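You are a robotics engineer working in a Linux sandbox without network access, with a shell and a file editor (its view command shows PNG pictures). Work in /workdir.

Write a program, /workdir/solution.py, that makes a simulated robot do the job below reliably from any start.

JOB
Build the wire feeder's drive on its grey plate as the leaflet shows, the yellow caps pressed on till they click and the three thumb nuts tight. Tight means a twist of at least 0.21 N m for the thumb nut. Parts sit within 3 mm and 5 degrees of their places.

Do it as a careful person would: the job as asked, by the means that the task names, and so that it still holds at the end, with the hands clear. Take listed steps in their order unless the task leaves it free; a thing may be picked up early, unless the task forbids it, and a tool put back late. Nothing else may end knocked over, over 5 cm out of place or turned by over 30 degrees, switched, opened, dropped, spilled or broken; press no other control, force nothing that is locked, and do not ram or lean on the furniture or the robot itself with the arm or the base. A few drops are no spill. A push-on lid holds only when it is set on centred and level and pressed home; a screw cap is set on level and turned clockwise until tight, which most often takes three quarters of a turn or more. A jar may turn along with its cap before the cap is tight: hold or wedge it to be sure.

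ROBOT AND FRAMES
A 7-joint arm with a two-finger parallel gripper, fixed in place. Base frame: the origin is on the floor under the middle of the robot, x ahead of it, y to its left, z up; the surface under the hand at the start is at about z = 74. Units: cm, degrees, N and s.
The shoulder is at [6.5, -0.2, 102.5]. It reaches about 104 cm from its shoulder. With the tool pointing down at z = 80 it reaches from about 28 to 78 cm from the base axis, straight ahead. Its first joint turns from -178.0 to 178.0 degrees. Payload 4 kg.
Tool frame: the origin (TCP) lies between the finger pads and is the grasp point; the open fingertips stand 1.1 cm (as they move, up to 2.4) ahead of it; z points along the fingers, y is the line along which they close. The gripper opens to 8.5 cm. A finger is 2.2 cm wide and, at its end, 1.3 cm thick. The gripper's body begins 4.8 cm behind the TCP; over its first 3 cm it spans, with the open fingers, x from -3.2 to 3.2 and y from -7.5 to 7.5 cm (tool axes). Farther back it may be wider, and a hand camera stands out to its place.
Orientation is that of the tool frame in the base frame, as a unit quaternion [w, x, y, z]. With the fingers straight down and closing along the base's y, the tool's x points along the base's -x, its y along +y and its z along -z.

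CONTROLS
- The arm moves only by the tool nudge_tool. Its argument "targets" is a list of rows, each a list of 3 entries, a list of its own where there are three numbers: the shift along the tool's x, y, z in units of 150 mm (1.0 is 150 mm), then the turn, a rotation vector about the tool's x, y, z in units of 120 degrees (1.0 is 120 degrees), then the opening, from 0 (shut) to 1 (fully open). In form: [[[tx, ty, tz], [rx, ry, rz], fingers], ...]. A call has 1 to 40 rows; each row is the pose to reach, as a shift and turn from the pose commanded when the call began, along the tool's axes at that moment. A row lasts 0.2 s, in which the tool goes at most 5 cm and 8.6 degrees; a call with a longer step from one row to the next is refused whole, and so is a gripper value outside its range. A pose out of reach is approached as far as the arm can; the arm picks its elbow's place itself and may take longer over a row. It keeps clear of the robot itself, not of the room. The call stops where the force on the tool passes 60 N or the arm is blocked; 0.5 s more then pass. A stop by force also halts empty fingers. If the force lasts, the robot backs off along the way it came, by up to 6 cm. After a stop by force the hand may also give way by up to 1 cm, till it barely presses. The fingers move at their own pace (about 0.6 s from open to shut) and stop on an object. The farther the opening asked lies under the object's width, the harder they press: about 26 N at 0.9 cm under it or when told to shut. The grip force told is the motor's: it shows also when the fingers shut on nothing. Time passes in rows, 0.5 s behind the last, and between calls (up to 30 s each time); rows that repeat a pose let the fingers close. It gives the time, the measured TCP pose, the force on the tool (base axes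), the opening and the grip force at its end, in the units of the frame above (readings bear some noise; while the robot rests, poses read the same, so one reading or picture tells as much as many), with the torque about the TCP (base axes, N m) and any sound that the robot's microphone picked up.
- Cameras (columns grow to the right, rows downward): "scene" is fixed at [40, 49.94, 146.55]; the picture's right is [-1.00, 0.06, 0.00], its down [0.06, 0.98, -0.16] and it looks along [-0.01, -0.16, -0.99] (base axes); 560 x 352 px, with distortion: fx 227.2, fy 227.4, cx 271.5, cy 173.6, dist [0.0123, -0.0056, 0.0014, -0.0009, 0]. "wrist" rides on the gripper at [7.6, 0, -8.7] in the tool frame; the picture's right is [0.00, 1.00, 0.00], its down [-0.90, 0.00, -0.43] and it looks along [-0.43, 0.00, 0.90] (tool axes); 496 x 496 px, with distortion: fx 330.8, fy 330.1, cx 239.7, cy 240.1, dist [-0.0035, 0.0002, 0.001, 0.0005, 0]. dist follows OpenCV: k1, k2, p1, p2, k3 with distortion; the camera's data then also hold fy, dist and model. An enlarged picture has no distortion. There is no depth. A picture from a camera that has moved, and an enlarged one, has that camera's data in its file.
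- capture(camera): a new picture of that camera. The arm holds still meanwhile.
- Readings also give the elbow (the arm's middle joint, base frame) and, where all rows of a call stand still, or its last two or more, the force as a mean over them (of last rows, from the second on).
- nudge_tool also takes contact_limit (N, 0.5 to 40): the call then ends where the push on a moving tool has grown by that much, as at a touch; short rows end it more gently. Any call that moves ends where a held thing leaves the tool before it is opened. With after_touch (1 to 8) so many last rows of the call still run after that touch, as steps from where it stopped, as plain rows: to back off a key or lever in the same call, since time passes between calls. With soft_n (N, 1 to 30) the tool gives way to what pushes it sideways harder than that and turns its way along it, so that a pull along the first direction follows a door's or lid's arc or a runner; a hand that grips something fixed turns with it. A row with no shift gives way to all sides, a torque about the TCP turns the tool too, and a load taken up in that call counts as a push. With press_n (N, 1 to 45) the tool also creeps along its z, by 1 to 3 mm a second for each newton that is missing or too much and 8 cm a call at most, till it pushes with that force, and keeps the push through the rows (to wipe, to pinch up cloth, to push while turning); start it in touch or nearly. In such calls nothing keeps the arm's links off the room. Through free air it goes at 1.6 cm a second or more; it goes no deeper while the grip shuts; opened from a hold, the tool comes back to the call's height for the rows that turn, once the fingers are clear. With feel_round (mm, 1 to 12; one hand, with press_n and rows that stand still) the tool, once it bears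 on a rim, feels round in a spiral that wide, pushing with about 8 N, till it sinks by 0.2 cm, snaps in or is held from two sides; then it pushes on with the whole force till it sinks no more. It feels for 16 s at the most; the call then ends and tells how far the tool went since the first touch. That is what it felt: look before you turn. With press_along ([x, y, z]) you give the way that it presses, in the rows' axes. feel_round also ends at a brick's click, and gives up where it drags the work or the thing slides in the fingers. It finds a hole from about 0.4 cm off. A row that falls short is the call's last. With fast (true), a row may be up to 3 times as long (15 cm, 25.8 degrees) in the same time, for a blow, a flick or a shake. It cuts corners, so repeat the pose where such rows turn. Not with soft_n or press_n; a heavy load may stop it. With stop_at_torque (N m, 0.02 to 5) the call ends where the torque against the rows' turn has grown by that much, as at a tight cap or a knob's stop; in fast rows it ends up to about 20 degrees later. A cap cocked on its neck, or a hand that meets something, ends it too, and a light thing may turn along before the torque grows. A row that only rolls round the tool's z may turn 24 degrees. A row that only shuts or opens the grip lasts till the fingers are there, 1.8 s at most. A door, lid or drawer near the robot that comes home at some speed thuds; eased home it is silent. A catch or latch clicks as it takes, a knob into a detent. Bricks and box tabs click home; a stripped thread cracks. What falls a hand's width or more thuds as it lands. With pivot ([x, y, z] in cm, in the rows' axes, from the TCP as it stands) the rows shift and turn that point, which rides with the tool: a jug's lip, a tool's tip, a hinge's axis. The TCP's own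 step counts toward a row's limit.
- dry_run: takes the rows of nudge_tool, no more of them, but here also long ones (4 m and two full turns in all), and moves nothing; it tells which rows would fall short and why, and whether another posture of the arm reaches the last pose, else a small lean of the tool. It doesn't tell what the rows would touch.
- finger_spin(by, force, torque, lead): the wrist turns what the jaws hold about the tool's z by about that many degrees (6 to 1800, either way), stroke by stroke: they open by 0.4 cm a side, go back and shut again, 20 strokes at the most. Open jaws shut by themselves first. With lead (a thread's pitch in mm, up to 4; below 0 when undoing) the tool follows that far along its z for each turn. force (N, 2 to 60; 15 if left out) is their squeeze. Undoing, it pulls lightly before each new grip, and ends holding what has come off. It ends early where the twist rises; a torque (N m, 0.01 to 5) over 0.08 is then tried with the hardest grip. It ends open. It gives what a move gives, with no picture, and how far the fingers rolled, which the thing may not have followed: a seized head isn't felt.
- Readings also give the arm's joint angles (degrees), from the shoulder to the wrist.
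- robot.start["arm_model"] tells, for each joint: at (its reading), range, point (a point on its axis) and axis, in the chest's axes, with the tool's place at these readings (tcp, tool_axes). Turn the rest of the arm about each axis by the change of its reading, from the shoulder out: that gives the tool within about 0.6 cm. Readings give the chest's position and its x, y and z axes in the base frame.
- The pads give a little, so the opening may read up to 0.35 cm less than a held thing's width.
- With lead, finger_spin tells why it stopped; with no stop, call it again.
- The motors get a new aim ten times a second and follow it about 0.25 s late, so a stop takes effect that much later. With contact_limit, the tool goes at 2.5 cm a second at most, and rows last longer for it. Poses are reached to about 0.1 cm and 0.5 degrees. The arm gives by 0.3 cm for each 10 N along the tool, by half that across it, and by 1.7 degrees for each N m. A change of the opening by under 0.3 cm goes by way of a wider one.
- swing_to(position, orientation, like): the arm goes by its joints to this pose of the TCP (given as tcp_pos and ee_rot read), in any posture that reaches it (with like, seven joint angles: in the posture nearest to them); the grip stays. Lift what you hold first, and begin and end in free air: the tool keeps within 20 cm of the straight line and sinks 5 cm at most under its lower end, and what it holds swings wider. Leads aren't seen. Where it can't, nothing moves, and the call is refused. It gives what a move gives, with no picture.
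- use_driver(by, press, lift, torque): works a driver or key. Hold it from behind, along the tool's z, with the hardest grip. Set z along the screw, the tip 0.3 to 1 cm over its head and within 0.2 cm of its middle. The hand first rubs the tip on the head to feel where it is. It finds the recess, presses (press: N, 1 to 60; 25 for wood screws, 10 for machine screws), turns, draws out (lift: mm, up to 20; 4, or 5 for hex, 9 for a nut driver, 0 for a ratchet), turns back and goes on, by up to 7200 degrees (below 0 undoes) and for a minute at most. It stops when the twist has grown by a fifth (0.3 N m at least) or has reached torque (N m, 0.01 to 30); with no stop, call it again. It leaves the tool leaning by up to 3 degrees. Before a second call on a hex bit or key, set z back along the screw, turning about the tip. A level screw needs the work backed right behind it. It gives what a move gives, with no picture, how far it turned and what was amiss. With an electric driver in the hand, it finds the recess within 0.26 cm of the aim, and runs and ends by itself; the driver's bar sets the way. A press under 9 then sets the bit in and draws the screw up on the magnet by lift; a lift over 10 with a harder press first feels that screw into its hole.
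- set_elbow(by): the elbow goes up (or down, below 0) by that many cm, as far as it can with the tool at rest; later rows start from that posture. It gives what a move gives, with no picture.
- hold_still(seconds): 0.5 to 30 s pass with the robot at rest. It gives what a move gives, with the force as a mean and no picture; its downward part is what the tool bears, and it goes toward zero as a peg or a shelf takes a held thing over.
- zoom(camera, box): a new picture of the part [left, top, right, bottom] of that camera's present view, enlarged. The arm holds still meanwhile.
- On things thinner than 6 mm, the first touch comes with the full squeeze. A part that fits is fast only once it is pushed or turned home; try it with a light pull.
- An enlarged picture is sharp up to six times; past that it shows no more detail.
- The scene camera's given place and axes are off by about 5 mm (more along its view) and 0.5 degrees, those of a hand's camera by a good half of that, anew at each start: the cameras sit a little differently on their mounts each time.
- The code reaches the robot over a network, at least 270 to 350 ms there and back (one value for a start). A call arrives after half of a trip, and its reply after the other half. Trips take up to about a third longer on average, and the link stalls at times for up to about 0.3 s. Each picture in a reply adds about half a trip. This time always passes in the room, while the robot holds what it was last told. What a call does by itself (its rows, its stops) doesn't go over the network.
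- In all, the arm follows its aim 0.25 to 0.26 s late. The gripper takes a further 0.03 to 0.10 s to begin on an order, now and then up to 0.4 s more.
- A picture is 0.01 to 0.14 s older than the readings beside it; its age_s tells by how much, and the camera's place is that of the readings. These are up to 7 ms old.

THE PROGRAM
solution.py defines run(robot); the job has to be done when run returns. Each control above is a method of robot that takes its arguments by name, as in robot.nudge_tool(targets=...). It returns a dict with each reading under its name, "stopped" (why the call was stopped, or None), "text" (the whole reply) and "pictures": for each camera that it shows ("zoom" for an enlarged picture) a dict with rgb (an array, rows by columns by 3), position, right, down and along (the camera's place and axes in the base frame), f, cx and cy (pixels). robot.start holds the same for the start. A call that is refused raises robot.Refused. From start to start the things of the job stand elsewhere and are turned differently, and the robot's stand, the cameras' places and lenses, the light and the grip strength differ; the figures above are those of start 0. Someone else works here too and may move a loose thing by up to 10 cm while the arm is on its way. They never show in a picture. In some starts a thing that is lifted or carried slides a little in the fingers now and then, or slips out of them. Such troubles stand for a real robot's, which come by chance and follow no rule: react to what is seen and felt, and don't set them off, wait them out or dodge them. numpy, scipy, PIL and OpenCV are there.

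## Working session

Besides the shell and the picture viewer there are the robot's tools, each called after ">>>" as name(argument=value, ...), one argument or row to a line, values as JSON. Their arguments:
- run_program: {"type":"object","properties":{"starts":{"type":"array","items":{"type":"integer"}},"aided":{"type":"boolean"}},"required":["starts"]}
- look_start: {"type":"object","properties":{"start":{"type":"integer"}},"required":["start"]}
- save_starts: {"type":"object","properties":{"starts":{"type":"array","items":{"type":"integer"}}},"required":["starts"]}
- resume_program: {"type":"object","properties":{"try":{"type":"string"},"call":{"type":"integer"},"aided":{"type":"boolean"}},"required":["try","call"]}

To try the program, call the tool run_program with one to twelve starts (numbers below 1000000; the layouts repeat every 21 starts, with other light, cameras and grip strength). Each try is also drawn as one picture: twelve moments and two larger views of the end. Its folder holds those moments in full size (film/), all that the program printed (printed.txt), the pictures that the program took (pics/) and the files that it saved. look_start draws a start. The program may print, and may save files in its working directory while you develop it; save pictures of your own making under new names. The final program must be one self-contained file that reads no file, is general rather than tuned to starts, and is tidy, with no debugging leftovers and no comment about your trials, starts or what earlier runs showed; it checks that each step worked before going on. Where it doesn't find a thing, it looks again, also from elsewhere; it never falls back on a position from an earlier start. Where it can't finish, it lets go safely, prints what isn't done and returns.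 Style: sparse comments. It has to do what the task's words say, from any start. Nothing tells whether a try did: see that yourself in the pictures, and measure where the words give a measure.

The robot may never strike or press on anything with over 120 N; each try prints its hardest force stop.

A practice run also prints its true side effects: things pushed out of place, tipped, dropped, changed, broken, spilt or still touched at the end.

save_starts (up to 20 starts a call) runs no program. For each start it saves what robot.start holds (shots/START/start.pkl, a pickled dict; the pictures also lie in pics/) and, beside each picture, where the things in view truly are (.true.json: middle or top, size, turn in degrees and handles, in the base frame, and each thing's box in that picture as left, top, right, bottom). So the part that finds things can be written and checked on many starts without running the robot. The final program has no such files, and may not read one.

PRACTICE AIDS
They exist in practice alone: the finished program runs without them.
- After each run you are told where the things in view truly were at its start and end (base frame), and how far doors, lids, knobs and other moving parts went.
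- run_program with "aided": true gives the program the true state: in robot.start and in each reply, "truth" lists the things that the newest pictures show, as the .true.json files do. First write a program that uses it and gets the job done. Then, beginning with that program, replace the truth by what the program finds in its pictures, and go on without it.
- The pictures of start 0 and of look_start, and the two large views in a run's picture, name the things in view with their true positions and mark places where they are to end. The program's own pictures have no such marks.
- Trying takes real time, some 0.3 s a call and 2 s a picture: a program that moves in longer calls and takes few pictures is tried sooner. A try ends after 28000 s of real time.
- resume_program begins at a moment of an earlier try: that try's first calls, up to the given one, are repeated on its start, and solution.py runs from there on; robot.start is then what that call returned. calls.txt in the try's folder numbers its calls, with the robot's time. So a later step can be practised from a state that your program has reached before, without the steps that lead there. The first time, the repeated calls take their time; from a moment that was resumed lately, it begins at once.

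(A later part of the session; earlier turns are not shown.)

```bash
cd /workdir && cat src/c_vision.py src/d_kin.py src/e_arm.py
```

```text
# ---------------------------------------------------------------- pictures

def given_pose(data):
    return frame(data["position"], np.stack([data["right"], data["down"], data["along"]], 1))


def grown(mask, by):
    size = 2 * abs(round(by)) + 1
    kernel = cv2.getStructuringElement(cv2.MORPH_ELLIPSE, (size, size))
    return (cv2.dilate if by > 0 else cv2.erode)(mask.astype(np.uint8), kernel) > 0


class Picture:
    def __init__(self, data, camera, tool=None, opening=None):
        self.rgb, self.camera, self.tool, self.opening = data["rgb"], camera, tool, opening
        self.K = np.array([[data["f"], 0, data["cx"]], [0, data["f"], data["cy"]], [0, 0, 1]])
        self.smooth = cv2.GaussianBlur(np.sqrt(self.rgb.astype(np.float32) / 255), (0, 0), 0.9)

    @property
    def eye(self):
        return self.camera[:3, 3]

    @property
    def hand(self):
        return hand_shape(round(self.opening, 1)), self.tool

    @cached_property
    def tones(self):
        log = np.log(cv2.GaussianBlur(self.rgb.astype(np.float32), (0, 0), 0.9) + 4)
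        return np.dstack([log[..., 0] - log[..., 1], log[..., 2] - log[..., 1], log[..., 1]])

    def density(self, point):
        """Pixels to the cm at that point."""
        return self.K[0, 0] / max(1.0, (point - self.eye) @ self.camera[:3, 2])

    def project(self, points):
        p = apply(inv(self.camera), points) @ self.K.T
        return p[..., :2] / np.maximum(p[..., 2:], 1e-3)

    def inside(self, uv, border=4):
        return ((uv > border) & (uv < np.array(self.rgb.shape[1::-1]) - 1 - border)).all(-1)

    def locate(self, uv, z):
        """Where the rays through these pixels meet the level z."""
        rays = np.c_[uv, np.ones(len(uv))] @ (self.camera[:3, :3] @ inv(self.K)).T
        return self.eye + rays * ((z - self.eye[2]) / np.minimum(rays[:, 2:], -1e-3))

    def from_above(self, image, T, half, density, flags=cv2.INTER_LINEAR):
        """The image redrawn on the x-y plane of T, 2 * half wide, with density pixels to the cm."""
        grid = np.array([[1 / density, 0, -half], [0, 1 / density, -half], [0, 0, 0], [0, 0, 1]])
        warp = self.K @ (inv(self.camera) @ T @ grid)[:3]
        size = (round(2 * half * density) + 1,) * 2
        return cv2.warpPerspective(image, warp, size, flags=flags | cv2.WARP_INVERSE_MAP)

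    def silhouette(self, shape, T, grow=0, scale=1.0):
        """The pixels that the shape covers, grown by so many pixels."""
        mask = np.zeros(np.round(np.array(self.rgb.shape[:2]) * scale).astype(int), np.uint8)
        for solid in shape.solids:
            points = apply(T, solid)
            if ((points - self.eye) @ self.camera[:3, 2]).min() > 1:
                uv = ((self.project(points) + 0.5) * scale - 0.5).clip(-2e4, 2e4)
                cv2.fillConvexPoly(mask, cv2.convexHull(np.round(uv * 8).astype(np.int32)), 1, shift=3)
        return grown(mask, grow)

    def nearest_edges(self, uv, normals, spread):
        """How far along each normal the likeliest edge lies, and how clear it is (0 to 1)."""
        reach = int(2.5 * spread + 2)
        steps = np.arange(-reach, reach + 0.1, 0.5)
        profile = 0
        for aside in (-1.5, 0, 1.5):
            at = uv[:, None] + normals[:, None] * steps[:, None] + aside * normals[:, None, ::-1] * (-1, 1)
            at = at.astype(np.float32)
            profile += cv2.remap(self.smooth, at[..., 0], at[..., 1], cv2.INTER_CUBIC, None, cv2.BORDER_REPLICATE) / 3
        slope = np.linalg.norm(profile[:, 2:] - profile[:, :-2], axis=2)
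        before, here, after = slope[:, :-2], slope[:, 1:-1], slope[:, 2:]
        merit = np.sqrt(here) * np.exp(-0.5 * (steps[2:-2] / spread) ** 2) * (here >= before) * (here > after)
        best = np.arange(len(uv)), merit.argmax(1)
        found = merit[best] > 0
        bend = np.minimum(before[best] - 2 * here[best] + after[best], -1e-9)
        offset = steps[2:-2][best[1]] + 0.25 * (before[best] - after[best]) / bend
        return offset * found, np.clip((here[best] - 0.007) / 0.025, 0, 1) * found


def edge_terms(picture, shape, T, spread, covers=()):
    """Pixel offsets of the shape's edges, their weights, and their slopes for a shift and turn in its own frame."""
    points, tangents = shape.edges(apply(inv(T), picture.eye))
    seen = picture.inside(picture.project(apply(T, points)))
    for cover, place in covers:
        seen &= ~cover.hides(apply(inv(place) @ T, points), apply(inv(place), picture.eye), 0.08)
    points, tangents = points[seen], tangents[seen]
    if len(points) < 5:
        return np.zeros(0), np.zeros(0), np.zeros((0, 6))
    local = inv(picture.camera) @ T
    p, uv = apply(local, points), picture.project(apply(T, points))
    along = picture.project(apply(T, points + 0.01 * tangents)) - uv
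    usable = np.linalg.norm(along, axis=1) > 0.003 * picture.K[0, 0] / p[:, 2]
    normals = unit(along)[:, ::-1] * (-1, 1)
    offsets, weights = picture.nearest_edges(uv, normals, spread)
    slope = np.c_[normals, -(normals * p[:, :2]).sum(1) / p[:, 2]] * picture.K[0, 0] / p[:, 2:] @ local[:3, :3]
    return offsets[usable], weights[usable], np.c_[slope, np.radians(np.cross(points, slope))][usable]


def robust_step(offsets, weights, slopes, spread, stiffness, drift):
    step = np.zeros(slopes.shape[1])
    scale = 0.5 * spread
    for _ in range(4):
        w = weights / (scale ** 2 + (offsets - slopes @ step) ** 2)
        step = np.linalg.solve(slopes.T @ (slopes * w[:, None]) + stiffness, slopes.T @ (w * offsets) - stiffness @ drift)
    return step


def fit(pictures, shape, guess, doubt, reach=0.35, covers=(), axes=None):
    """Moves the shape's edges onto those in the pictures; returns its pose and the share of edges that match.

    doubt is how far the guess may be off: three shifts and three turns, along axes (the base's if none).
    """
    R = guess[:3, :3] if axes is None else axes.T @ guess[:3, :3]
    mix = np.kron(np.eye(2), R) / np.array(doubt, float)[:, None]
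    T = guess
    for spread in np.geomspace(max(2.0, reach * pictures[0].density(guess[:3, 3])), 1.5, 10):
        offsets, weights, slopes = map(np.concatenate, zip(*(edge_terms(p, shape, T, spread, covers) for p in pictures)))
        if len(offsets) < 10:
            return T, 0.0
        moved = inv(guess) @ T
        step = robust_step(offsets, weights, slopes, spread, mix.T @ mix, np.r_[moved[:3, 3], turn_of(moved)])
        T = T @ pose(step[:3], step[3:])
    return T, float(np.mean(weights * (np.abs(offsets - slopes @ step) < 1.5)))


def find_plate(picture, around, top):
    """Matches the plate's outline, pockets and labels; returns its rough pose and the match's score."""
    density, half = 3.0, 45.0
    x, y = np.meshgrid(np.arange(-42, 43) / density, np.arange(-27, 40) / density)
    on_plate = (np.abs(x) < 11.5) & (y > -6.5) & (y < 10.7)
    marks = 1.0 * ((np.abs(np.abs(x) - 9) < 2) & (np.abs(y + 5) < 0.7))
    marks -= 1.3 * ((np.abs(wrap(x, 8.3)) < 1) & (np.abs(y) < 1))
    marks = cv2.GaussianBlur(marks.astype(np.float32), (0, 0), 1.0)[9:-9, 9:-9]
    log = np.log(cv2.GaussianBlur(picture.rgb.astype(np.float32), (0, 0), 0.8) + 6)
    channels = np.dstack([log[..., 1], np.clip(log[..., 2] - log[..., 0], -0.5, 0.5), np.ones_like(log[..., 0])])
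    best = None, -1.0
    for yaw in range(0, 360, 2):
        T = flat(*around[:2], top, yaw)
        grey, blue, shown = cv2.split(picture.from_above(channels, T, half, density))
        outline = cv2.matchTemplate(blue, on_plate.astype(np.float32), cv2.TM_CCOEFF_NORMED)
        detail = cv2.matchTemplate(grey, marks, cv2.TM_CCOEFF_NORMED)[9:-9, 9:-9]
        whole = cv2.erode(shown, np.ones(x.shape), anchor=(0, 0))[:len(outline), :outline.shape[1]] > 0.99
        _, score, _, (u, v) = cv2.minMaxLoc((outline + detail) / 2 * whole)
        if score > best[1]:
            best = T @ pose(((u + 42) / density - half, (v + 27) / density - half, 0)), score
    return best


def fit_plate_and_mount(pictures, plate):
    """Fits the plate's pose and the hand camera's error on its mount together; also returns the match."""
    cameras = [p.camera for p in pictures]
    guess, error = plate, np.eye(4)
    stiffness = np.diag(1 / np.array([1, 1, 1, 0.01, 0.01, 2] + [0.4] * 6) ** 2)
    for spread in np.geomspace(9, 1.2, 14):
        terms = []
        for picture, camera in zip(pictures, cameras):
            picture.camera = camera @ error
            offsets, weights, slopes = edge_terms(picture, PLATE, plate, spread, [picture.hand])
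            B = inv(plate) @ picture.camera
            R, lever = B[:3, :3], np.radians(np.cross(B[:3, 3], B[:3, :3].T).T)
            terms.append((offsets, weights, np.c_[slopes, -slopes @ np.block([[R, lever], [0 * R, R]])]))
        offsets, weights, slopes = map(np.concatenate, zip(*terms))
        moved = inv(guess) @ plate
        drift = np.r_[moved[:3, 3], turn_of(moved), error[:3, 3], turn_of(error)]
        step = robust_step(offsets, weights, slopes, spread, stiffness, drift)
        plate, error = plate @ pose(step[:3], step[3:6]), error @ pose(step[6:9], step[9:])
    return plate, error, float(np.mean(weights * (np.abs(offsets - slopes @ step) < 1.5)))


def likeness(tones, tone, tolerance):
    return np.exp(-0.5 * (((tones - np.float32(tone)) / np.float32(tolerance)) ** 2).sum(-1))


def table_tones(picture, wood):
    """The picture's tones less those of the table, and how much each pixel looks like the table."""
    tones = picture.tones - np.float32([*wood, 0])
    wooden = likeness(tones[..., :2], 0, (0.09, 0.1))
    if (wooden > 0.7).any():
        tones[..., 2] -= np.median(tones[wooden > 0.7, 2])
    glare = (picture.rgb[..., 1] > 247) | (tones[..., 2] > 0.5)
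    return tones, wooden * np.clip(2.5 * (tones[..., 2] + 1.0), 0, 1) * ~glare


def find_leaflet(picture, plate, wood):
    """Matches the leaflet's front edge behind the plate; returns its pose and the match's score."""
    density, half = 2.0, 50.0
    x, y = np.meshgrid(np.arange(-50, 51) / density, np.arange(-8, 9) / density)
    pattern = np.float32(np.where(np.abs(x) < 21.2, np.sign(y), -1.0 * (y < 2)))
    tones, wooden = table_tones(picture, wood)
    evidence = likeness(tones, (-0.13, 0.17, 0.5), (0.1, 0.1, 0.7)) - wooden
    best = None, -1.0
    for yaw in range(-40, 41):
        T = plate @ flat(0, 30, -PLATE_HEIGHT, yaw)
        scores = cv2.matchTemplate(picture.from_above(evidence, T, half, density), pattern, cv2.TM_CCORR)
        _, score, _, (u, v) = cv2.minMaxLoc(scores / np.abs(pattern).sum())
        if score > best[1]:
            best = T @ pose(((u + 50) / density - half, (v + 8) / density - half, 0)), score
    return best


def blobs(mask, least):
    """The mask's connected patches of at least so many pixels, the largest first."""
    count, labels, stats, _ = cv2.connectedComponentsWithStats(mask.astype(np.uint8))
    areas = stats[:, cv2.CC_STAT_AREA]
    return [labels == k for k in sorted(range(1, count), key=lambda k: -areas[k]) if areas[k] >= least]


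def table_mask(wooden):
    """The outline of the table top, with all that stands on it."""
    patches = blobs(grown(wooden > 0.6, -2), 1500)
    mask = np.zeros(wooden.shape, np.uint8)
    if patches:
        cv2.fillConvexPoly(mask, cv2.convexHull(cv2.findNonZero(np.any(patches, axis=0).astype(np.uint8))), 1)
    return mask > 0


def evidence_for(kind, tones, wooden):
    """From 1 where a pixel has the kind's colour to -1 where it shows the table."""
    like = likeness(tones, kind.tone, (0.17 + 0.35 * abs(kind.tone[0]), 0.17 + 0.4 * abs(kind.tone[1]), 1.1))
    return like * (1 - wooden) - wooden


def outline_guesses(picture, kind, sides, evidence, around):
    """For each side and turn of the kind, its best place near a point of the table: (area explained, part)."""
    scale = min(1.0, 8 / picture.density(around))
    evidence = cv2.resize(evidence, None, fx=scale, fy=scale, interpolation=cv2.INTER_AREA)
    centre = picture.project(around + Z) * scale
    v, u = np.indices(evidence.shape)
    away = np.hypot(u - centre[0], v - centre[1]) / (picture.density(around) * scale)
    if evidence[away < 1.2].max(initial=0) < 0.5:
        return
    for up in sides:
        for yaw in np.arange(0, kind.period or 1 if abs(up[2]) > 0.99 else 360, 10):
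            T = flat(*around, yaw) @ kind.shape.lying(up)
            pattern = picture.silhouette(kind.shape, T, 0, scale)
            left, top, wide, high = cv2.boundingRect(pattern.astype(np.uint8))
            if wide:
                sums = cv2.filter2D(evidence, -1, np.float32(pattern[top:top + high, left:left + wide]),
                                    borderType=cv2.BORDER_CONSTANT)
                _, score, _, peak = cv2.minMaxLoc(sums * (away < 0.6 * kind.shape.radius + 1))
                a, b = picture.locate(np.array([(left + wide // 2, top + high // 2), peak]) / scale, around[2] + 1)
                yield score, Thing(kind, shifted(T, b - a))


def alike(one, other):
    """Whether two parts are of one kind and turned much the same."""
    turn = inv(one.T) @ other.T
    return one.kind is other.kind and between(turn[:3, 2], Z) < 15 and abs(wrap(heading(turn[:3, 0]), one.kind.period or 1)) < 15


def refit(picture, thing, covers):
    """Corrects the pose of a part that lies on the table; returns the match."""
    tilt = 0.01 if thing.tilt < 1 else 3
    doubt = (0.3, 0.3, 0.03 * tilt, tilt, tilt, 6 if thing.kind.period or thing.tilt > 1 else 0.01)
    thing.T, match = fit([picture], thing.kind.shape, thing.T, doubt, covers=covers)
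    return match


def identify(picture, around, wood, covers, fallen):
    """The part that best explains what lies near a point of the table, or None. Fallen kinds may lie any way up."""
    tones, wooden = table_tones(picture, wood)
    free = table_mask(wooden) & ~np.any([picture.silhouette(shape, T, 2) for shape, T in covers], axis=0)
    maps = {kind: evidence_for(kind, tones, wooden) * free for kind in KINDS.values()}
    guesses = [guess for kind in maps
               for guess in outline_guesses(picture, kind, kind.sides if kind in fallen else [Z], maps[kind], around)]
    guesses.sort(key=lambda guess: -guess[0])
    density, tried, best = picture.density(around), [], (0.0, None)
    for score, guess in guesses:
        if score < 0.7 * guesses[0][0] or len(tried) == (20 if guesses[0][1].kind in fallen else 6):
            break
        if any(alike(guess, other) for other in tried):
            continue
        tried.append(guess)
        thing, shape = replace(guess), guess.kind.shape
        match = refit(picture, thing, covers)
        shown = picture.silhouette(shape, thing.T)
        inside, rim = maps[thing.kind][shown], grown(shown, 0.3 * density) & ~shown & free
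        length = len(shape.edges(apply(inv(thing.T), picture.eye))[0]) * shape.spacing
        merit = inside.sum() / density ** 2 * (1 + match) + 0.3 * length * (match - 0.5)
        if merit > best[0] and inside.mean() > 0.3 and match > (0.45 if wooden[rim].sum() > 0.45 * rim.sum() else 0.75):
            best = merit, thing
    return best[1]
# ---------------------------------------------------------------- kinematics

class Kinematics:
    def __init__(self, start):
        model = start["arm_model"]
        chest = frame(start["chest position"], np.array(start["chest axes"]).T)
        self.rest, self.range = np.array(model["at"]), np.array(model["range"])
        self.points = apply(chest, model["point"])
        self.axes = unit(model["axis"]) @ chest[:3, :3].T
        self.tool = chest @ frame(model["tcp"], np.array(model["tool_axes"]).T)
        self.shoulder = np.array([*self.points[0, :2], self.points[1, 2]])
        self.wrist = apply(inv(self.tool), self.points[5])
        self.span = norm(self.points[3] - self.points[1]) + norm(self.points[5] - self.points[3])

    def forward(self, q):
        """The tool's pose, and the point and axis of each joint."""
        turns = Rotation.from_rotvec(self.axes * (q - self.rest)[:, None], degrees=True).as_matrix()
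        T, points, axes = np.eye(4), [], []
        for R, point, axis in zip(turns, self.points, self.axes):
            points.append(apply(T, point))
            axes.append(T[:3, :3] @ axis)
            T[:3, 3] += T[:3, :3] @ (point - R @ point)
            T[:3, :3] = T[:3, :3] @ R
        return T @ self.tool, np.array(points), np.array(axes)

    def bearing(self, point):
        return heading(point - self.shoulder)

    def to_polar(self, T):
        """Bearing, radius, height, tilt (two numbers) and twist, all as seen from the shoulder."""
        bearing = self.bearing(T[:3, 3])
        R = inv(flat(0, 0, 0, bearing)) @ T
        tilt = turn_between(-Z, R[:3, 2])
        twist = heading((inv(pose(turn=tilt)) @ R)[:3, 0])
        return np.array([bearing, norm((T[:3, 3] - self.shoulder)[:2]), T[2, 3], *tilt[:2], twist])

    def from_polar(self, polar):
        bearing, radius, z, *tilt, twist = polar
        return flat(*self.shoulder[:2], z, bearing) @ pose((radius, 0, 0), (*tilt, 0)) @ tool_axes(twist)

    def stretch(self, T):
        return norm(apply(T, self.wrist) - self.shoulder)

    def in_reach(self, T):
        return 27 < self.stretch(T) < self.span - 1.0

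    def pulled_in(self, T):
        """The pose, moved toward the shoulder as far as it takes to reach it."""
        while self.stretch(T) > self.span - 1.0 and norm((T[:3, 3] - self.shoulder)[:2]) > 25:
            T = shifted(T, 0.5 * unit((self.shoulder - T[:3, 3]) * (1, 1, 0)))
        return T

    def solve(self, T):
        """Joint angles for T with the elbow up and the wrist well bent, or None."""
        if not self.in_reach(T):
            return None
        bearing = self.bearing(apply(T, self.wrist))
        q = np.array([bearing, 40, 0, 70, 0, 70, wrap(heading(T[:3, 0]) - bearing)], float)
        free = [0, 1, 3, 4, 5, 6]
        for _ in range(40):
            now, points, axes = self.forward(q)
            error = np.r_[T[:3, 3] - now[:3, 3], 30 * np.radians(turn_of(T @ inv(now)))]
            if norm(error) < 0.01:
                fits = (q > self.range[:, 0] + 6).all() and (q < self.range[:, 1] - 6).all()
                return q if fits and q[5] > 15 and abs(q[4]) < 110 else None
            J = np.c_[np.cross(axes, now[:3, 3] - points), 30 * axes][free].T
            step = np.degrees(np.linalg.solve(J.T @ J + 0.3 * np.eye(6), J.T @ error))
            q[free] += step * min(1.0, 20 / np.abs(step).max())
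        return None
# ---------------------------------------------------------------- the arm

MOUNT = frame((7.63, 0, -8.66), np.array([[0, 1, 0], [-0.9027, 0, -0.4303], [-0.4303, 0, 0.9027]]).T)
FULL_OPENING = 8.5


class Setback(Exception):
    """A step didn't work out; it may be tried again."""


class Dropped(Setback):
    """The part has left the fingers."""


def view_from(target, distance, yaw, lean):
    """The tool's pose at which the hand camera looks at target from that distance."""
    camera = tool_axes(yaw, lean) @ pose(turn=turn_of(MOUNT))
    return shifted(camera, target - distance * camera[:3, 2]) @ inv(MOUNT)


class Arm:
    def __init__(self, robot):
        self.robot, self.kin = robot, Kinematics(robot.start)
        self.lens = robot.start["pictures"]["wrist"]
        self.heard = set()
        self.read(robot.start)
        self.aim, self.opening = self.tool, FULL_OPENING
        self.held = None    # its pose is in the tool frame
        self.offsets, self.bias, self.mount_error = [], np.zeros(6), np.eye(4)

    def read(self, reply):
        w, x, y, z = reply["ee_rot"]
        self.tool = frame(reply["tcp_pos"], Rotation.from_quat([x, y, z, w]).as_matrix())
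        self.joints, self.width = np.array(reply["joint angles"]), reply["width"]
        self.heard.update(str(reply.get("heard", "")).replace(",", " ").split())
        return reply

    def settle(self, reply, goal):
        self.read(reply)
        arrived = not reply["stopped"] and norm((self.tool - goal)[:3, 3]) < 0.6
        self.aim = goal if arrived and norm(turn_of(inv(goal) @ self.tool)) < 2 else self.tool
        if self.held and (self.width < self.opening + 0.4 or "left the tool" in (reply["stopped"] or "")):
            name, self.held = self.held.kind.name, None
            raise Dropped(f"the {name} slipped out of the fingers")
        return reply

    def row(self, T, opening):
        step = inv(self.aim) @ T
        return [(step[:3, 3] / 15).tolist(), (turn_of(step) / 120).tolist(), min(1.0, opening / FULL_OPENING)]

    def move(self, *goals, opening=None, pace=4.0, spin=8.2, rest=0, then=None, **options):
        """Straight lines through the goals, pace cm and spin degrees to a row; then is the opening to end with."""
        if opening is not None:
            self.opening = opening
        path = [self.aim]
        for goal in goals:
            at = path[-1]
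            step = inv(at) @ goal
            n = max(1, math.ceil(norm(step[:3, 3]) / pace), math.ceil(norm(turn_of(step)) / spin))
            path += [blend(at, goal, k / n) for k in range(1, n + 1)]
        rows = [(T, self.opening) for T in path[1:] + path[-1:] * rest]
        if then is not None:
            rows, self.opening = rows + [(path[-1], then)], then
        for k in range(0, len(rows), 40):
            piece = rows[k:k + 40]
            reply = self.settle(self.robot.nudge_tool(targets=[self.row(*row) for row in piece], **options), piece[-1][0])
            if self.aim is not piece[-1][0]:
                break
        return reply

    def grip(self, opening):
        return self.move(self.aim, opening=max(0.0, opening), rest=1)

    def can_follow(self, path):
        rows = [self.row(T, self.opening) for T in path[::-math.ceil(len(path) / 40)][::-1]]
        return "fall short" not in self.robot.dry_run(targets=rows)["text"]

    def raise_elbow(self):
        if abs(self.joints[2]) > 25:
            self.settle(self.robot.set_elbow(by=20), self.aim)

    def look(self, points=None):
        """An enlarged picture of the points, or of the whole view. Its camera data also refine the tool's pose."""
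        size = self.lens["rgb"].shape[0]
        low, side = np.zeros(2), size
        if points is not None:
            p = apply(inv(self.tool @ MOUNT @ self.mount_error), points)
            uv = p[:, :2] / np.maximum(p[:, 2:], 1) * self.lens["f"] + (self.lens["cx"], self.lens["cy"])
            uv = uv.clip(0, size)
            side = float(np.clip(np.ptp(uv, axis=0).max(), size / 6, size))
            low = ((uv.min(0) + uv.max(0) - side) / 2).clip(0, size - side)
        data = self.robot.zoom(camera="wrist", box=[*low.tolist(), *(low + side).tolist()])["pictures"]["zoom"]
        given, read = given_pose(data), self.tool @ MOUNT
        self.offsets.append(np.r_[(given - read)[:3, 3], turn_of(given @ inv(read))])
        picture = Picture(data, given, opening=self.width)
        self.correct(picture, given)
        if self.bias.any():
            self.aim = blend(self.aim, picture.tool, 0.5)
        return picture

    def correct(self, picture, given):
        camera = frame(given[:3, 3] - self.bias[:3], inv(pose(turn=self.bias[3:]))[:3, :3] @ given[:3, :3])
        picture.camera, picture.tool = camera @ self.mount_error, camera @ inv(MOUNT)

    def calibrate(self, pictures, plate):
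        """Finds the camera data's offset from the readings, then the mount's error; returns the plate and match."""
        self.bias = np.mean(self.offsets, axis=0)
        for picture in pictures:
            self.correct(picture, picture.camera)
        plate, self.mount_error, match = fit_plate_and_mount(pictures, plate)
        return plate, match
```

```bash
cd /workdir && cat src/f_cell.py src/g_plan.py src/h_job.py
```

```text
# ---------------------------------------------------------------- what is where

class Cell:
    """The plate, the leaflet and the parts, and ways for the hand between them."""

    def __init__(self, arm):
        self.arm, self.kin = arm, arm.kin
        self.plate = self.leaflet = self.wood = None
        self.loose, self.fitted = [], []
        self.fallen = set()     # kinds of which one may have been tipped over

    @property
    def table(self):
        return TABLE_HEIGHT if self.plate is None else self.plate[2, 3] - PLATE_HEIGHT

    def on_table(self, x, y):
        return apply(self.plate, (x, y, -PLATE_HEIGHT))

    def fixtures(self):
        found = [(PLATE, self.plate), (LEAFLET, self.leaflet)] + [(t.kind.shape, t.T) for t in self.fitted]
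        return [(shape, T) for shape, T in found if T is not None]

    def obstacles(self, without=None):
        return self.fixtures() + [(t.kind.shape, t.T) for t in self.loose if t is not without]

    def covers(self, picture):
        held = self.arm.held
        return [picture.hand] + ([(held.kind.shape, picture.tool @ held.T)] if held else []) + self.fixtures()

    @staticmethod
    def gap(shape, T, obstacles):
        """The least distance between a shape and the obstacles; at most 3."""
        least, middle = 3.0, apply(T, shape.middle)
        for other, place in obstacles:
            if norm(apply(place, other.middle) - middle) < shape.radius + other.radius + least:
                least = min(least, other.distance(apply(inv(place) @ T, shape.skin)))
        return least

    def clearance(self, tool, opening, obstacles, load=None):
        """The room left around the hand and what it carries; the wrist is held to a wider margin."""
        gaps = [self.gap(hand_shape(round(opening, 1)), tool, obstacles), self.gap(WRIST, tool, obstacles) - 0.5]
        return min(gaps + ([self.gap(load.kind.shape, tool @ load.T, obstacles)] if load else []))

    def route(self, goal):
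        """Up, round the shoulder and down again, as low as clears everything."""
        ends = [self.kin.to_polar(T) for T in (self.arm.aim, goal)]
        change = np.abs(ends[1] - ends[0])
        count = math.ceil(max(change[0] / 3, change[1] / 3.5, (change[3:].sum() + change[0]) / 7.5, 1))
        obstacles = self.obstacles() + [(TABLE, pose(self.table * Z))]
        floor = min(ends[0][2], ends[1][2])
        for height, inward in ((h, i) for h in (0, 4, 8, 13, 18, 24, 32) for i in (0, 8, 16)):
            path = []
            for share in np.linspace(0, 1, count + 1):
                polar = ends[0] + (ends[1] - ends[0]) * share
                polar[1] -= inward * math.sin(math.pi * share)
                polar[2] = max(polar[2], floor + height)
                path.append(self.kin.pulled_in(self.kin.from_polar(polar)))
            if all(self.kin.in_reach(T) and self.clearance(T, self.arm.opening, obstacles, self.arm.held) > 1.8 for T in path):
                if self.arm.can_follow(path + [goal]):
                    return path[:1] * 3 + path[1:] + path[-1:] * 2 + [goal]
        raise Setback("no clear way for the hand")

    def travel(self, goal):
        self.arm.move(*self.route(goal))
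        if norm((self.arm.aim - goal)[:3, 3]) > 0.01:
            raise Setback("the arm didn't get there")
        self.arm.raise_elbow()

    def viewpoint(self, point, distance=44):
        """A reachable pose that shows the point in the upper half of the picture, as steeply as can be."""
        for lean in range(15, 65, 5):
            T = view_from(point, distance, self.kin.bearing(point), lean) @ pose((-4, 0, 0))
            if self.kin.solve(T) is not None and (self.plate is None or self.clearance(T, FULL_OPENING, self.fixtures()) > 2):
                return T
        return None

    def locate_plate(self, scene):
        """Finds the plate, first where the scene camera shows it, else by looking round with the hand's."""
        top = TABLE_HEIGHT + PLATE_HEIGHT
        guess, _ = find_plate(scene, scene.locate([scene.K[:2, 2]], top)[0], top)
        around = [apply(flat(*self.kin.shoulder[:2], top, bearing), (45, 0, 0)) for bearing in (0, 35, 70, -35)]
        for point in [apply(guess, (0, 2, 0))] + around:
            T = view_from(point, 46, self.kin.bearing(point), 27)
            if self.kin.solve(T) is None:
                continue
            self.travel(T)
            picture = self.arm.look()
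            plate, score = find_plate(picture, point, top)
            plate, match = fit([picture], PLATE, plate, (1, 1, 0.5, 0.01, 0.01, 3), 0.5, [picture.hand])
            if score > 0.5 and match > 0.6:
                self.plate = plate
                return picture
        raise Setback("the plate wasn't found")

    def set_up(self, scene):
        overview = self.locate_plate(scene)
        uv = overview.project([self.on_table(x, y) for x in range(-36, 37, 2) for y in range(-12, 22, 2) if abs(x) > 15])
        u, v = uv[overview.inside(uv)].astype(int).T
        self.wood = np.median(overview.tones[v, u, :2][~overview.silhouette(*overview.hand)[v, u]], axis=0)
        leaflet, score = find_leaflet(overview, self.plate, self.wood)
        self.leaflet = leaflet if score > 0.4 else None
        pictures, ahead = [overview], heading(self.plate[:3, 1])
        corners = apply(self.plate, [(x, y, 0) for x in (-11.5, 11.5) for y in (-6.5, 8)])
        for x, yaw, lean in ((0, 0, 45), (-9, 0, 0), (0, 80, 0), (9, 0, 0), (0, -80, 0)):
            T = view_from(apply(self.plate, (x, 1, 0)), 25, ahead + yaw, lean)
            if self.kin.solve(T) is not None:
                self.travel(T)
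                pictures.append(self.arm.look(corners))
        self.plate, match = self.arm.calibrate(pictures, self.plate)
        if match < 0.65:
            raise Setback("the plate's pose isn't certain")
        leaflet, score = find_leaflet(overview, self.plate, self.wood)
        self.leaflet = leaflet if score > 0.4 else None

    def scan(self):
        """Takes a picture, forgets the parts that have left their places and adds the new ones."""
        picture = self.arm.look()
        tones, wooden = table_tones(picture, self.wood)
        covered = np.any([picture.silhouette(shape, T, 4) for shape, T in self.covers(picture)], axis=0)
        free = table_mask(wooden) & ~covered
        for thing in list(self.loose):
            shown = picture.silhouette(thing.kind.shape, thing.T)
            if picture.inside(picture.project(thing.middle), 10) and (shown & ~covered).sum() > 0.5 * shown.sum():
                if evidence_for(thing.kind, tones, wooden)[shown & ~covered].mean() < 0.1:
                    self.loose.remove(thing)
        near_hand = np.any([picture.silhouette(*cover, 7) for cover in self.covers(picture)[:2 if self.arm.held else 1]], axis=0)
        cut = near_hand | ~np.pad(np.ones(np.array(free.shape) - 6, bool), 3)
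        pixels = picture.K[0, 0] / (picture.eye[2] - self.table)
        strange = grown(grown(wooden < 0.25, -1), 1) & free
        for thing in self.loose:
            strange &= ~picture.silhouette(thing.kind.shape, thing.T, 0.5 * pixels)
        for blob in blobs(strange, 1.0 * pixels ** 2):
            depth = cv2.distanceTransform(np.uint8(blob & strange), cv2.DIST_L2, 3)
            if (blob & cut).any() or depth.max() < 0.3 * pixels or blob.sum() > 120 * pixels ** 2:
                continue
            point = picture.locate([cv2.minMaxLoc(depth)[3]], self.table + 1)[0] - Z
            close = self.arm.look(circle(point + Z, 8))
            thing = identify(close, point, self.wood, self.covers(close), self.fallen)
            if thing:
                self.loose = [t for t in self.loose if norm((t.middle - thing.middle)[:2]) > 1.8
                              and self.gap(thing.kind.shape, thing.T, [(t.kind.shape, t.T)]) > -0.15]
                self.loose.append(thing)
                strange &= ~picture.silhouette(thing.kind.shape, thing.T, 0.5 * pixels)
        return picture

    def search(self, wanted, near=None):
        """Looks over the table, starting near a point if given, until wanted() holds."""
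        spots = [(-36, 14), (-36, -6), (0, -10), (0, 17), (36, -6), (36, 14), (20, 24), (-20, 24), (-48, 28), (48, 28),
                 (18, 2), (-18, 2), (-52, 0), (52, 0)]
        points = [self.on_table(*spot) for spot in spots]
        if near is not None:
            points = [near] + sorted(points, key=lambda point: norm(point - near))
        for point in points:
            if wanted():
                break
            view = self.viewpoint(point)
            if view is not None:
                self.travel(view)
                self.scan()
        return wanted()
# ---------------------------------------------------------------- grasps

STAND_OFF = 9.0
RELEASE = 0.6


def pinch_grasps(thing, pinch, axis, approach, height):
    """(merit, grasp) for a few places of the pads that clear the table, both now and when the part is set down."""
    shape, tip = thing.kind.shape, finger_tip(pinch.width)
    R = np.c_[np.cross(axis, approach), axis, approach]
    patch, skin, centre = pinch.patch @ R, shape.skin @ R, shape.centre_of_mass @ R
    low, high, y = patch.min(0), patch.max(0), patch[0, 1]
    x, z = (m.ravel() for m in np.meshgrid(np.arange(low[0] - 0.6, high[0] + 0.7, 0.2), np.arange(low[2] + 0.4, high[2] + 1.3, 0.1)))

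    def under_pads(points, margin):
        depth = z[:, None] - points[:, 2]
        return (np.abs(x[:, None] - points[:, 0]) < 1.1 + margin) & (depth > -margin) & (depth < 3.5 + 30 * max(0, margin))

    covered = pinch.size * under_pads(patch, -0.15).mean(1)
    blocked = under_pads(skin[np.abs(np.abs(skin[:, 1] - y) - pinch.width / 2 - 1.05) < 0.9], 0.15).any(1)
    ups = np.vstack([thing.T[2, :3], shape.rests]) @ R
    floors = np.r_[-height, (shape.corners @ shape.rests.T).min(0)]
    origins = np.c_[x, np.full_like(x, y), z - tip]
    lowest = np.minimum((hand_shape(round(pinch.width, 1)).corners @ ups.T).min(0) - 0.3 * np.abs(ups[:, 1]),
                        (WRIST.corners @ ups.T).min(0) - 1.0)
    leans = np.degrees(np.arccos(np.clip(-ups[:, 2], -1, 1)))
    clear = (origins @ ups.T + lowest - floors > 0.2) & (leans < 62) & (np.abs(ups[:, 1]) < 0.6)
    costs = 0.012 * leans + np.abs(ups[:, 1])
    merits = (np.minimum(covered, 1.2) - 0.15 * np.hypot(x - centre[0], y - centre[1]) - 0.02 * z - costs[0])[:, None]
    merits = np.where(clear[:, 1:] & (clear[:, 0] & ~blocked & (covered > 0.5))[:, None],
                      merits + 0.02 * low[2] + 4 * shape.rests[:, 2] - costs[1:], -np.inf)
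    for best in {np.argmax(merits + bias[:, None]) for bias in (0 * x, x, -x, -2 * z)}:
        n, rest = divmod(best, len(shape.rests))
        if merits[n, rest] > -np.inf:
            yield merits[n, rest], Grasp(pinch.width, frame(R @ origins[n], R), rest=shape.rests[rest])


class Planner:
    def __init__(self, cell):
        self.cell, self.kin = cell, cell.kin

    def twist(self, T):
        return abs(self.kin.to_polar(T)[5])

    def room(self, tool, opening, obstacles, way, load=None):
        """The least room around the hand as it comes and goes along way, or below zero where it can't reach."""
        if self.twist(tool) > 150 or not all(self.kin.in_reach(shifted(tool, way * k)) for k in (0, STAND_OFF)):
            return -1.0
        least = 3.0
        for k in (0, 1.5, 3.5, 6, STAND_OFF):
            T = shifted(tool, way * k)
            least = min(least, self.cell.clearance(T, opening, obstacles))
            if load and k and least > 0:
                least = min(least, 0.3 + self.cell.gap(load.kind.shape, T @ load.T, obstacles))
            if least < 0:
                break
        return least

    def seating(self, step, hold, width):
        """The part's pose in its place, turned so that the hand has the most room, and that turn's merit."""
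        obstacles, best = self.cell.obstacles(), (None, -np.inf)
        for yaw in np.arange(0, 360, step.kind.period or 10):
            place = self.cell.plate @ step.place @ flat(0, 0, 0, yaw)
            room = self.room(place @ hold, width + RELEASE, obstacles, Z)
            merit = min(room, 0.45) - 0.001 * self.twist(place @ hold)
            if room > 0.12 and merit > best[1]:
                best = place, merit
        return best

    def workable(self, thing, ranked):
        """Those of the (merit, grasp) pairs for which the hand has room where the part lies."""
        obstacles = self.cell.obstacles(without=thing)
        for merit, grasp in ranked:
            tool = thing.T @ grasp.hold
            load = Thing(thing.kind, inv(grasp.hold)) if thing.middle[2] < self.cell.table + 5 else None
            for opening in (min(FULL_OPENING, grasp.width + 1.6), grasp.width + 0.7):
                room = self.room(tool, opening, obstacles, -tool[:3, 2], load)
                if room > 0.22 and self.cell.clearance(tool, opening, [(thing.kind.shape, thing.T)]) > 0.08:
                    if self.kin.solve(tool) is not None:
                        yield merit + min(room, 1.0) + 0.5 * (opening - grasp.width), replace(grasp, opening=opening)
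                    break

    def fitting_grasp(self, thing, step):
        if thing.tilt > 8:
            return None
        ranked = [(-0.003 * self.twist(thing.T @ grasp.hold) - 0.5 * grasp.hold[2, 3], grasp) for grasp in thing.kind.grasps]
        ranked = [(merit + (3 * self.seating(step, grasp.hold, grasp.width)[1] if thing.kind.period else 0), grasp)
                  for merit, grasp in self.workable(thing, ranked)]
        merit, grasp = max(ranked, key=lambda pair: pair[0], default=(-np.inf, None))
        return grasp if merit > -np.inf else None

    def moving_grasp(self, thing):
        """A grasp with which to set the part down elsewhere, as nearly upright as can be."""
        up, ranked = thing.T[2, :3], []
        for pinch in thing.kind.pinches:
            for axis in pinch.axes[np.abs(pinch.axes @ up) < 0.6]:
                for lean in range(-60, 61, 10):
                    approach = apply(pose(turn=axis * lean), unit(axis * (axis @ up) - up))
                    for merit, grasp in pinch_grasps(thing, pinch, axis, approach, thing.T[2, 3] - self.cell.table):
                        ranked.append((merit - 0.003 * self.twist(thing.T @ grasp.hold), grasp))
        ranked.sort(key=lambda pair: -pair[0])
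        return max(islice(self.workable(thing, ranked), 15), key=lambda pair: pair[0], default=(0, None))[1]

    def promising(self, thing, step):
        """Whether the part could be fitted from where it lies, or at least turned more upright."""
        if thing.tilt < 1:
            return self.fitting_grasp(thing, step) is not None
        grasp = self.moving_grasp(thing)
        return grasp is not None and between(grasp.rest, Z) < thing.tilt - 10

    def resting_place(self, step, rest):
        """A free place on the table where the held part can be set down with that side up and taken again."""
        cell, arm, held = self.cell, self.cell.arm, self.cell.arm.held
        obstacles, lying = cell.obstacles(), held.kind.shape.lying(rest)
        spots = [cell.on_table(side * x, y) for side in (-1, 1) for x in range(20, 46, 3) for y in range(-6, 22, 3)]
        spots.sort(key=lambda spot: norm(spot - arm.aim[:3, 3]) + 3 * abs(norm((spot - self.kin.shoulder)[:2]) - 53))
        possible = []
        for margin in (2.9, 1.5):
            for spot in spots:
                ahead = self.kin.bearing(spot) - heading((lying @ inv(held.T))[:3, 0])
                for yaw in (0, 45, -45, 90, -90, 135, -135):
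                    thing = Thing(held.kind, flat(*spot, ahead + yaw) @ lying)
                    tool = thing.T @ inv(held.T)
                    if (cell.gap(thing.kind.shape, thing.T, obstacles) > margin and self.kin.solve(tool) is not None
                            and self.room(tool, arm.width + 1.2, obstacles, Z) > 0.8):
                        if self.promising(thing, step):
                            return thing.T
                        possible.append(thing.T)
                        if len(possible) == 40:
                            return possible[0]
        if not possible:
            raise Setback("no room to set the part down")
        return possible[0]

    def sweep(self, tool, opening):
        """How far the hand can roll back and forth about the fingers."""
        obstacles = self.cell.obstacles()

        def free(turn):
            return self.room(tool @ pose(turn=(0, 0, turn)), opening, obstacles, Z) > 0.2

        return [side * 5 * len(list(takewhile(free, range(5 * side, 55 * side, 5 * side)))) for side in (-1, 1)]
# ---------------------------------------------------------------- the job

PITCH = 0.1
TIGHT = 0.21


def note(*words):
    pass


class Fitter:
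    def __init__(self, robot):
        self.arm = Arm(robot)
        self.cell = Cell(self.arm)
        self.plan = Planner(self.cell)
        self.slant = np.eye(4)      # what a free fit of the held part gets wrong

    def complete(self, kind):
        """Whether all parts of this kind are accounted for."""
        known = self.cell.loose + self.cell.fitted
        return sum(thing.kind is kind for thing in known) >= sum(step.kind is kind for step in STEPS)

    def find(self, kind, near=None):
        cell = self.cell
        if not cell.search(lambda: self.complete(kind), near) and kind not in cell.fallen:
            cell.fallen.add(kind)
            cell.search(lambda: self.complete(kind), near)
        things = [thing for thing in cell.loose if thing.kind is kind]
        if not things:
            raise Setback(f"no {kind.name} was found")
        return min(things, key=lambda thing: norm(thing.middle - cell.plate[:3, 3]))

    def approach(self, step):
        """Brings the hand over a part for this step and checks its place; returns the part and the grasp."""
        cell, arm, near = self.cell, self.arm, None
        for _ in range(5):
            thing = self.find(step.kind, near)
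            grasp = self.plan.fitting_grasp(thing, step) or self.plan.moving_grasp(thing)
            if grasp is None:
                raise Setback(f"the {step.kind.name} can't be grasped where it lies")
            note("grasp", step.kind.name, thing.T[:3, 3], round(thing.tilt), grasp.rest, grasp.width, grasp.opening, cell.kin.to_polar(thing.T @ grasp.hold))
            arm.opening, near, planned = grasp.opening, thing.middle, thing.T
            cell.travel(backed(planned @ grasp.hold, STAND_OFF))
            picture = cell.scan()
            if thing not in cell.loose:
                continue
            match = refit(picture, thing, cell.covers(picture))
            note("close look", (thing.T - planned)[:3, 3], turn_of(inv(planned) @ thing.T), round(match, 2))
            tool = thing.T @ grasp.hold
            if match < 0.5:
                cell.loose.remove(thing)
                cell.scan()
            elif self.plan.room(tool, grasp.opening, cell.obstacles(thing), -tool[:3, 2]) > 0.12:
                return thing, grasp
        raise Setback(f"the {step.kind.name} wasn't where it was looked for")

    def pick(self, step):
        cell, arm = self.cell, self.arm
        thing, grasp = self.approach(step)
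        tool = thing.T @ grasp.hold
        cell.loose.remove(thing)
        arm.move(backed(tool, 6.5))
        arm.move(tool, contact_limit=5)
        if norm((arm.tool - tool)[:3, 3]) < 0.4:
            arm.grip(grasp.width - 1.3)
            note("width", arm.width, grasp.width)
        if abs(arm.width - grasp.width) > 0.4:
            arm.grip(grasp.opening)
            arm.move(backed(tool, STAND_OFF))
            raise Dropped(f"the fingers missed the {step.kind.name}")
        hold = inv(thing.T) @ arm.tool
        slide = (inv(grasp.hold) @ hold)[:3, 3] * (1, 0, 1)
        arm.held = Thing(thing.kind, inv(grasp.hold @ pose(slide)))
        self.feel_held(just_taken=True)
        arm.move(backed(tool, 1), backed(tool, STAND_OFF), pace=2)
        return grasp

    def feel_held(self, just_taken=False):
        """Finds how the part sits in the fingers."""
        arm, held, shape = self.arm, self.arm.held, self.arm.held.kind.shape
        picture = arm.look(apply(arm.tool @ held.T, shape.middle + 1.4 * (shape.corners - shape.middle)))
        guess, axes = picture.tool @ held.T, picture.tool[:3, :3]
        spin = 1 if held.kind.period else 0.01
        firm, match = fit([picture], shape, guess, (0.1, 0.05, 0.01, 0.1, 0.3, spin), 0.25, [picture.hand], axes)
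        picture.log.update(kind=held.kind.name, guess=guess, T=firm)
        shift = (firm - guess)[:3, 3] @ axes
        if just_taken:
            free, other = fit([picture], shape, firm, (0.3, 0.05, 0.3, 0.5, 3, spin), 0.1, [picture.hand], axes)
            self.slant, self.first_match = inv(free) @ firm, match
            note("first", shift, round(match, 2), "free", (free - firm)[:3, 3] @ axes, turn_of(free @ inv(firm)) @ axes, round(other, 2))
        elif norm(shift) > 0.07 or match < self.first_match - 0.25:
            starts = [guess @ inv(self.slant), firm] + [shifted(guess, z * axes[:, 2]) for z in (0.3, 0.6, 0.9)]
            fits = [fit([picture], shape, T, (0.3, 0.05, 0.3, 0.5, 4, spin), 0.4, [picture.hand], axes) for T in starts]
            free, other = max(fits, key=lambda pair: pair[1])
            note("SLID", shift, round(match, 2), round(self.first_match, 2), "free", (free @ self.slant - guess)[:3, 3] @ axes, turn_of(free @ self.slant @ inv(guess)) @ axes, round(other, 2))
            if other > match + 0.05:
                firm, match = free @ self.slant, other
        if match < 0.35:
            raise Setback(f"the {held.kind.name} has shifted in the fingers")
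        held.T = inv(picture.tool) @ firm
        return picture.tool

    def set_down(self, step, rest):
        cell, arm = self.cell, self.arm
        for _ in range(3):
            place = self.plan.resting_place(step, rest)
            cell.travel(shifted(place @ inv(arm.held.T), 6 * Z))
            cell.scan()
            if cell.gap(arm.held.kind.shape, place, cell.obstacles()) > 1:
                break
        try:
            self.feel_held()
        except Setback:
            cell.fallen.add(step.kind)
        tool = place @ inv(arm.held.T)
        if not arm.move(shifted(tool, 0.6 * Z), contact_limit=3)["stopped"]:
            arm.move(shifted(tool, -0.4 * Z), contact_limit=3, pace=0.2)
        cell.loose.append(Thing(arm.held.kind, place))
        arm.held = None
        arm.grip(arm.width + 1.2)
        arm.move(shifted(arm.aim, STAND_OFF * Z))

    def line_up(self, place):
        """The tool's pose at which the held part would be at place."""
        part = self.feel_held() @ self.arm.held.T
        off = inv(place) @ part
        note("off", off[:3, 3], turn_of(off))
        if not self.arm.held.kind.period:
            place = place @ flat(0, 0, 0, heading(off[:3, 0]))
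        return place @ inv(self.arm.held.T)

    def insert(self, step):
        """Brings the held part down its pin or into its pocket; returns its pose and how far it stays above its seat."""
        cell, arm = self.cell, self.arm
        proud = {"nut": step.depth - 0.3, "cap": 0.6}.get(step.kind.name, 0.2)
        place, _ = self.plan.seating(step, inv(arm.held.T), arm.width)
        if place is None:
            raise Setback(f"no room for the hand to fit the {step.kind.name}")
        seat = place @ inv(arm.held.T)
        cell.travel(shifted(seat, (step.depth + 2.5) * Z))
        for _ in range(3):
            for height in (1.5, 0.4):
                arm.move(shifted(seat, (step.depth + height) * Z), pace=0.4)
                seat = self.line_up(place)
                if self.plan.room(seat, arm.width + RELEASE, cell.obstacles(), Z) < 0.03:
                    raise Setback(f"the {step.kind.name} has shifted in the fingers")
            arm.move(shifted(seat, (step.depth + 0.15) * Z), shifted(seat, -0.3 * Z), contact_limit=5, pace=0.3)
            note("short", (arm.tool - seat)[:3, 3])
            if arm.tool[2, 3] - seat[2, 3] > proud:
                arm.move(arm.aim, rest=2, press_n=10, feel_round=3)
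                note("FELT", (arm.tool - seat)[:3, 3])
            if arm.tool[2, 3] - seat[2, 3] < proud:
                return place, max(0.0, arm.tool[2, 3] - seat[2, 3])
        raise Setback(f"the {step.kind.name} didn't go on")

    def press_home(self):
        if "snap" not in self.arm.heard:
            self.arm.move(self.arm.aim, rest=8, press_n=20)
        if "snap" not in self.arm.heard:
            raise Setback("the cap didn't click")

    def tighten(self, place, rise):
        """Runs a thumb nut down its thread stroke by stroke, then twists it tight."""
        arm, grasp = self.arm, KINDS["nut"].grasps[0]
        seat = shifted(tool_axes(heading(arm.aim[:3, 0])), apply(place, grasp.hold[:3, 3]))
        back, forth = self.plan.sweep(seat, grasp.width + RELEASE)
        note("sweep", back, forth, rise)

        def at(turn, height):
            return seat @ pose((0, 0, -height), (0, 0, turn))

        def regrip(squeeze):
            now = turn_of(inv(seat) @ arm.aim)[2]
            arm.move(at(now, rise), at(back, rise), opening=grasp.width + RELEASE, spin=22, rest=2, then=grasp.width - squeeze)

        arm.held, rolled = None, 0
        while rolled < 360 * 12:
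            rolled, rise = rolled + forth - back, max(0.0, rise - PITCH * (forth - back) / 360)
            if arm.move(at(turn_of(inv(seat) @ arm.aim)[2], rise), at(forth, rise - 0.03), spin=22, stop_at_torque=0.12)["stopped"]:
                regrip(2.0)
                twists = [0.0]
                while np.mean(twists[-2:]) < TIGHT + 0.1 and len(twists) < (forth - back) / 3:
                    twists.append(arm.move(arm.aim @ pose(turn=(0, 0, 3)), spin=1.5)["moment"][2])
                note("twists", rolled, rise, twists)
                if np.convolve(twists, (0.5, 0.5)).max() > TIGHT + 0.04:
                    return
            regrip(0.65)
        raise Setback("the nut didn't get tight")

    def let_go(self):
        arm = self.arm
        arm.held = None
        arm.grip(arm.width + RELEASE)
        arm.move(shifted(arm.aim, 3 * Z), shifted(arm.aim, 10 * Z), pace=2)

    def check(self, step, place):
        shape = step.kind.shape
        picture = self.arm.look(circle(apply(place, shape.middle), shape.radius + 1))
        T, match = fit([picture], shape, place, (0.1, 0.1, 0.3, 0.5, 0.5, 2), 0.3, self.cell.covers(picture))
        picture.log.update(kind=step.kind.name, guess=place, T=T, placed=True)
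        off = inv(place) @ T
        note("placed", off[:3, 3], turn_of(off), round(match, 2))
        return match > 0.5 and np.abs(off[:3, 3]).max() < 0.3 and norm(turn_of(off)) < 4

    def attempt(self, step):
        arm = self.arm
        if arm.held:
            arm.move(shifted(arm.aim, 6 * Z), pace=2)
            up = (arm.tool @ arm.held.T)[2, :3]
            self.set_down(step, max(step.kind.shape.rests, key=lambda rest: rest @ up))
        grasp = self.pick(step)
        if grasp.rest is not None:
            self.set_down(step, grasp.rest)
            return False
        arm.heard.clear()
        place, rise = self.insert(step)
        if step.kind.name == "cap":
            self.press_home()
        if step.kind.name == "nut":
            self.tighten(place, rise)
        self.let_go()
        self.check(step, place)
        self.cell.fitted.append(Thing(step.kind, place))
        return True

    def fit_part(self, step):
        arm, cell = self.arm, self.cell
        for _ in range(8):
            try:
                if self.attempt(step):
                    return
            except Dropped as setback:
                note("DROPPED", setback, arm.tool[:3, 3], apply(inv(cell.plate), arm.tool[:3, 3]))
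                cell.fallen.add(step.kind)
                near = arm.tool[:3, 3] * (1, 1, 0) + cell.table * Z
                arm.move(shifted(arm.aim, 5 * Z), opening=FULL_OPENING)
                found = cell.search(lambda: self.complete(step.kind), near)
                note("TRUTH", found, [t for t in arm.robot.seen.values() if norm(np.array(t["centre"])[:2] - near[:2]) < 15 and NAMES.get(t["name"], t["name"]) in step.kind.name])
                if not found:
                    return
            except Setback as setback:
                note("SETBACK", setback)
                if "found" in str(setback) or "grasped" in str(setback):
                    return
```

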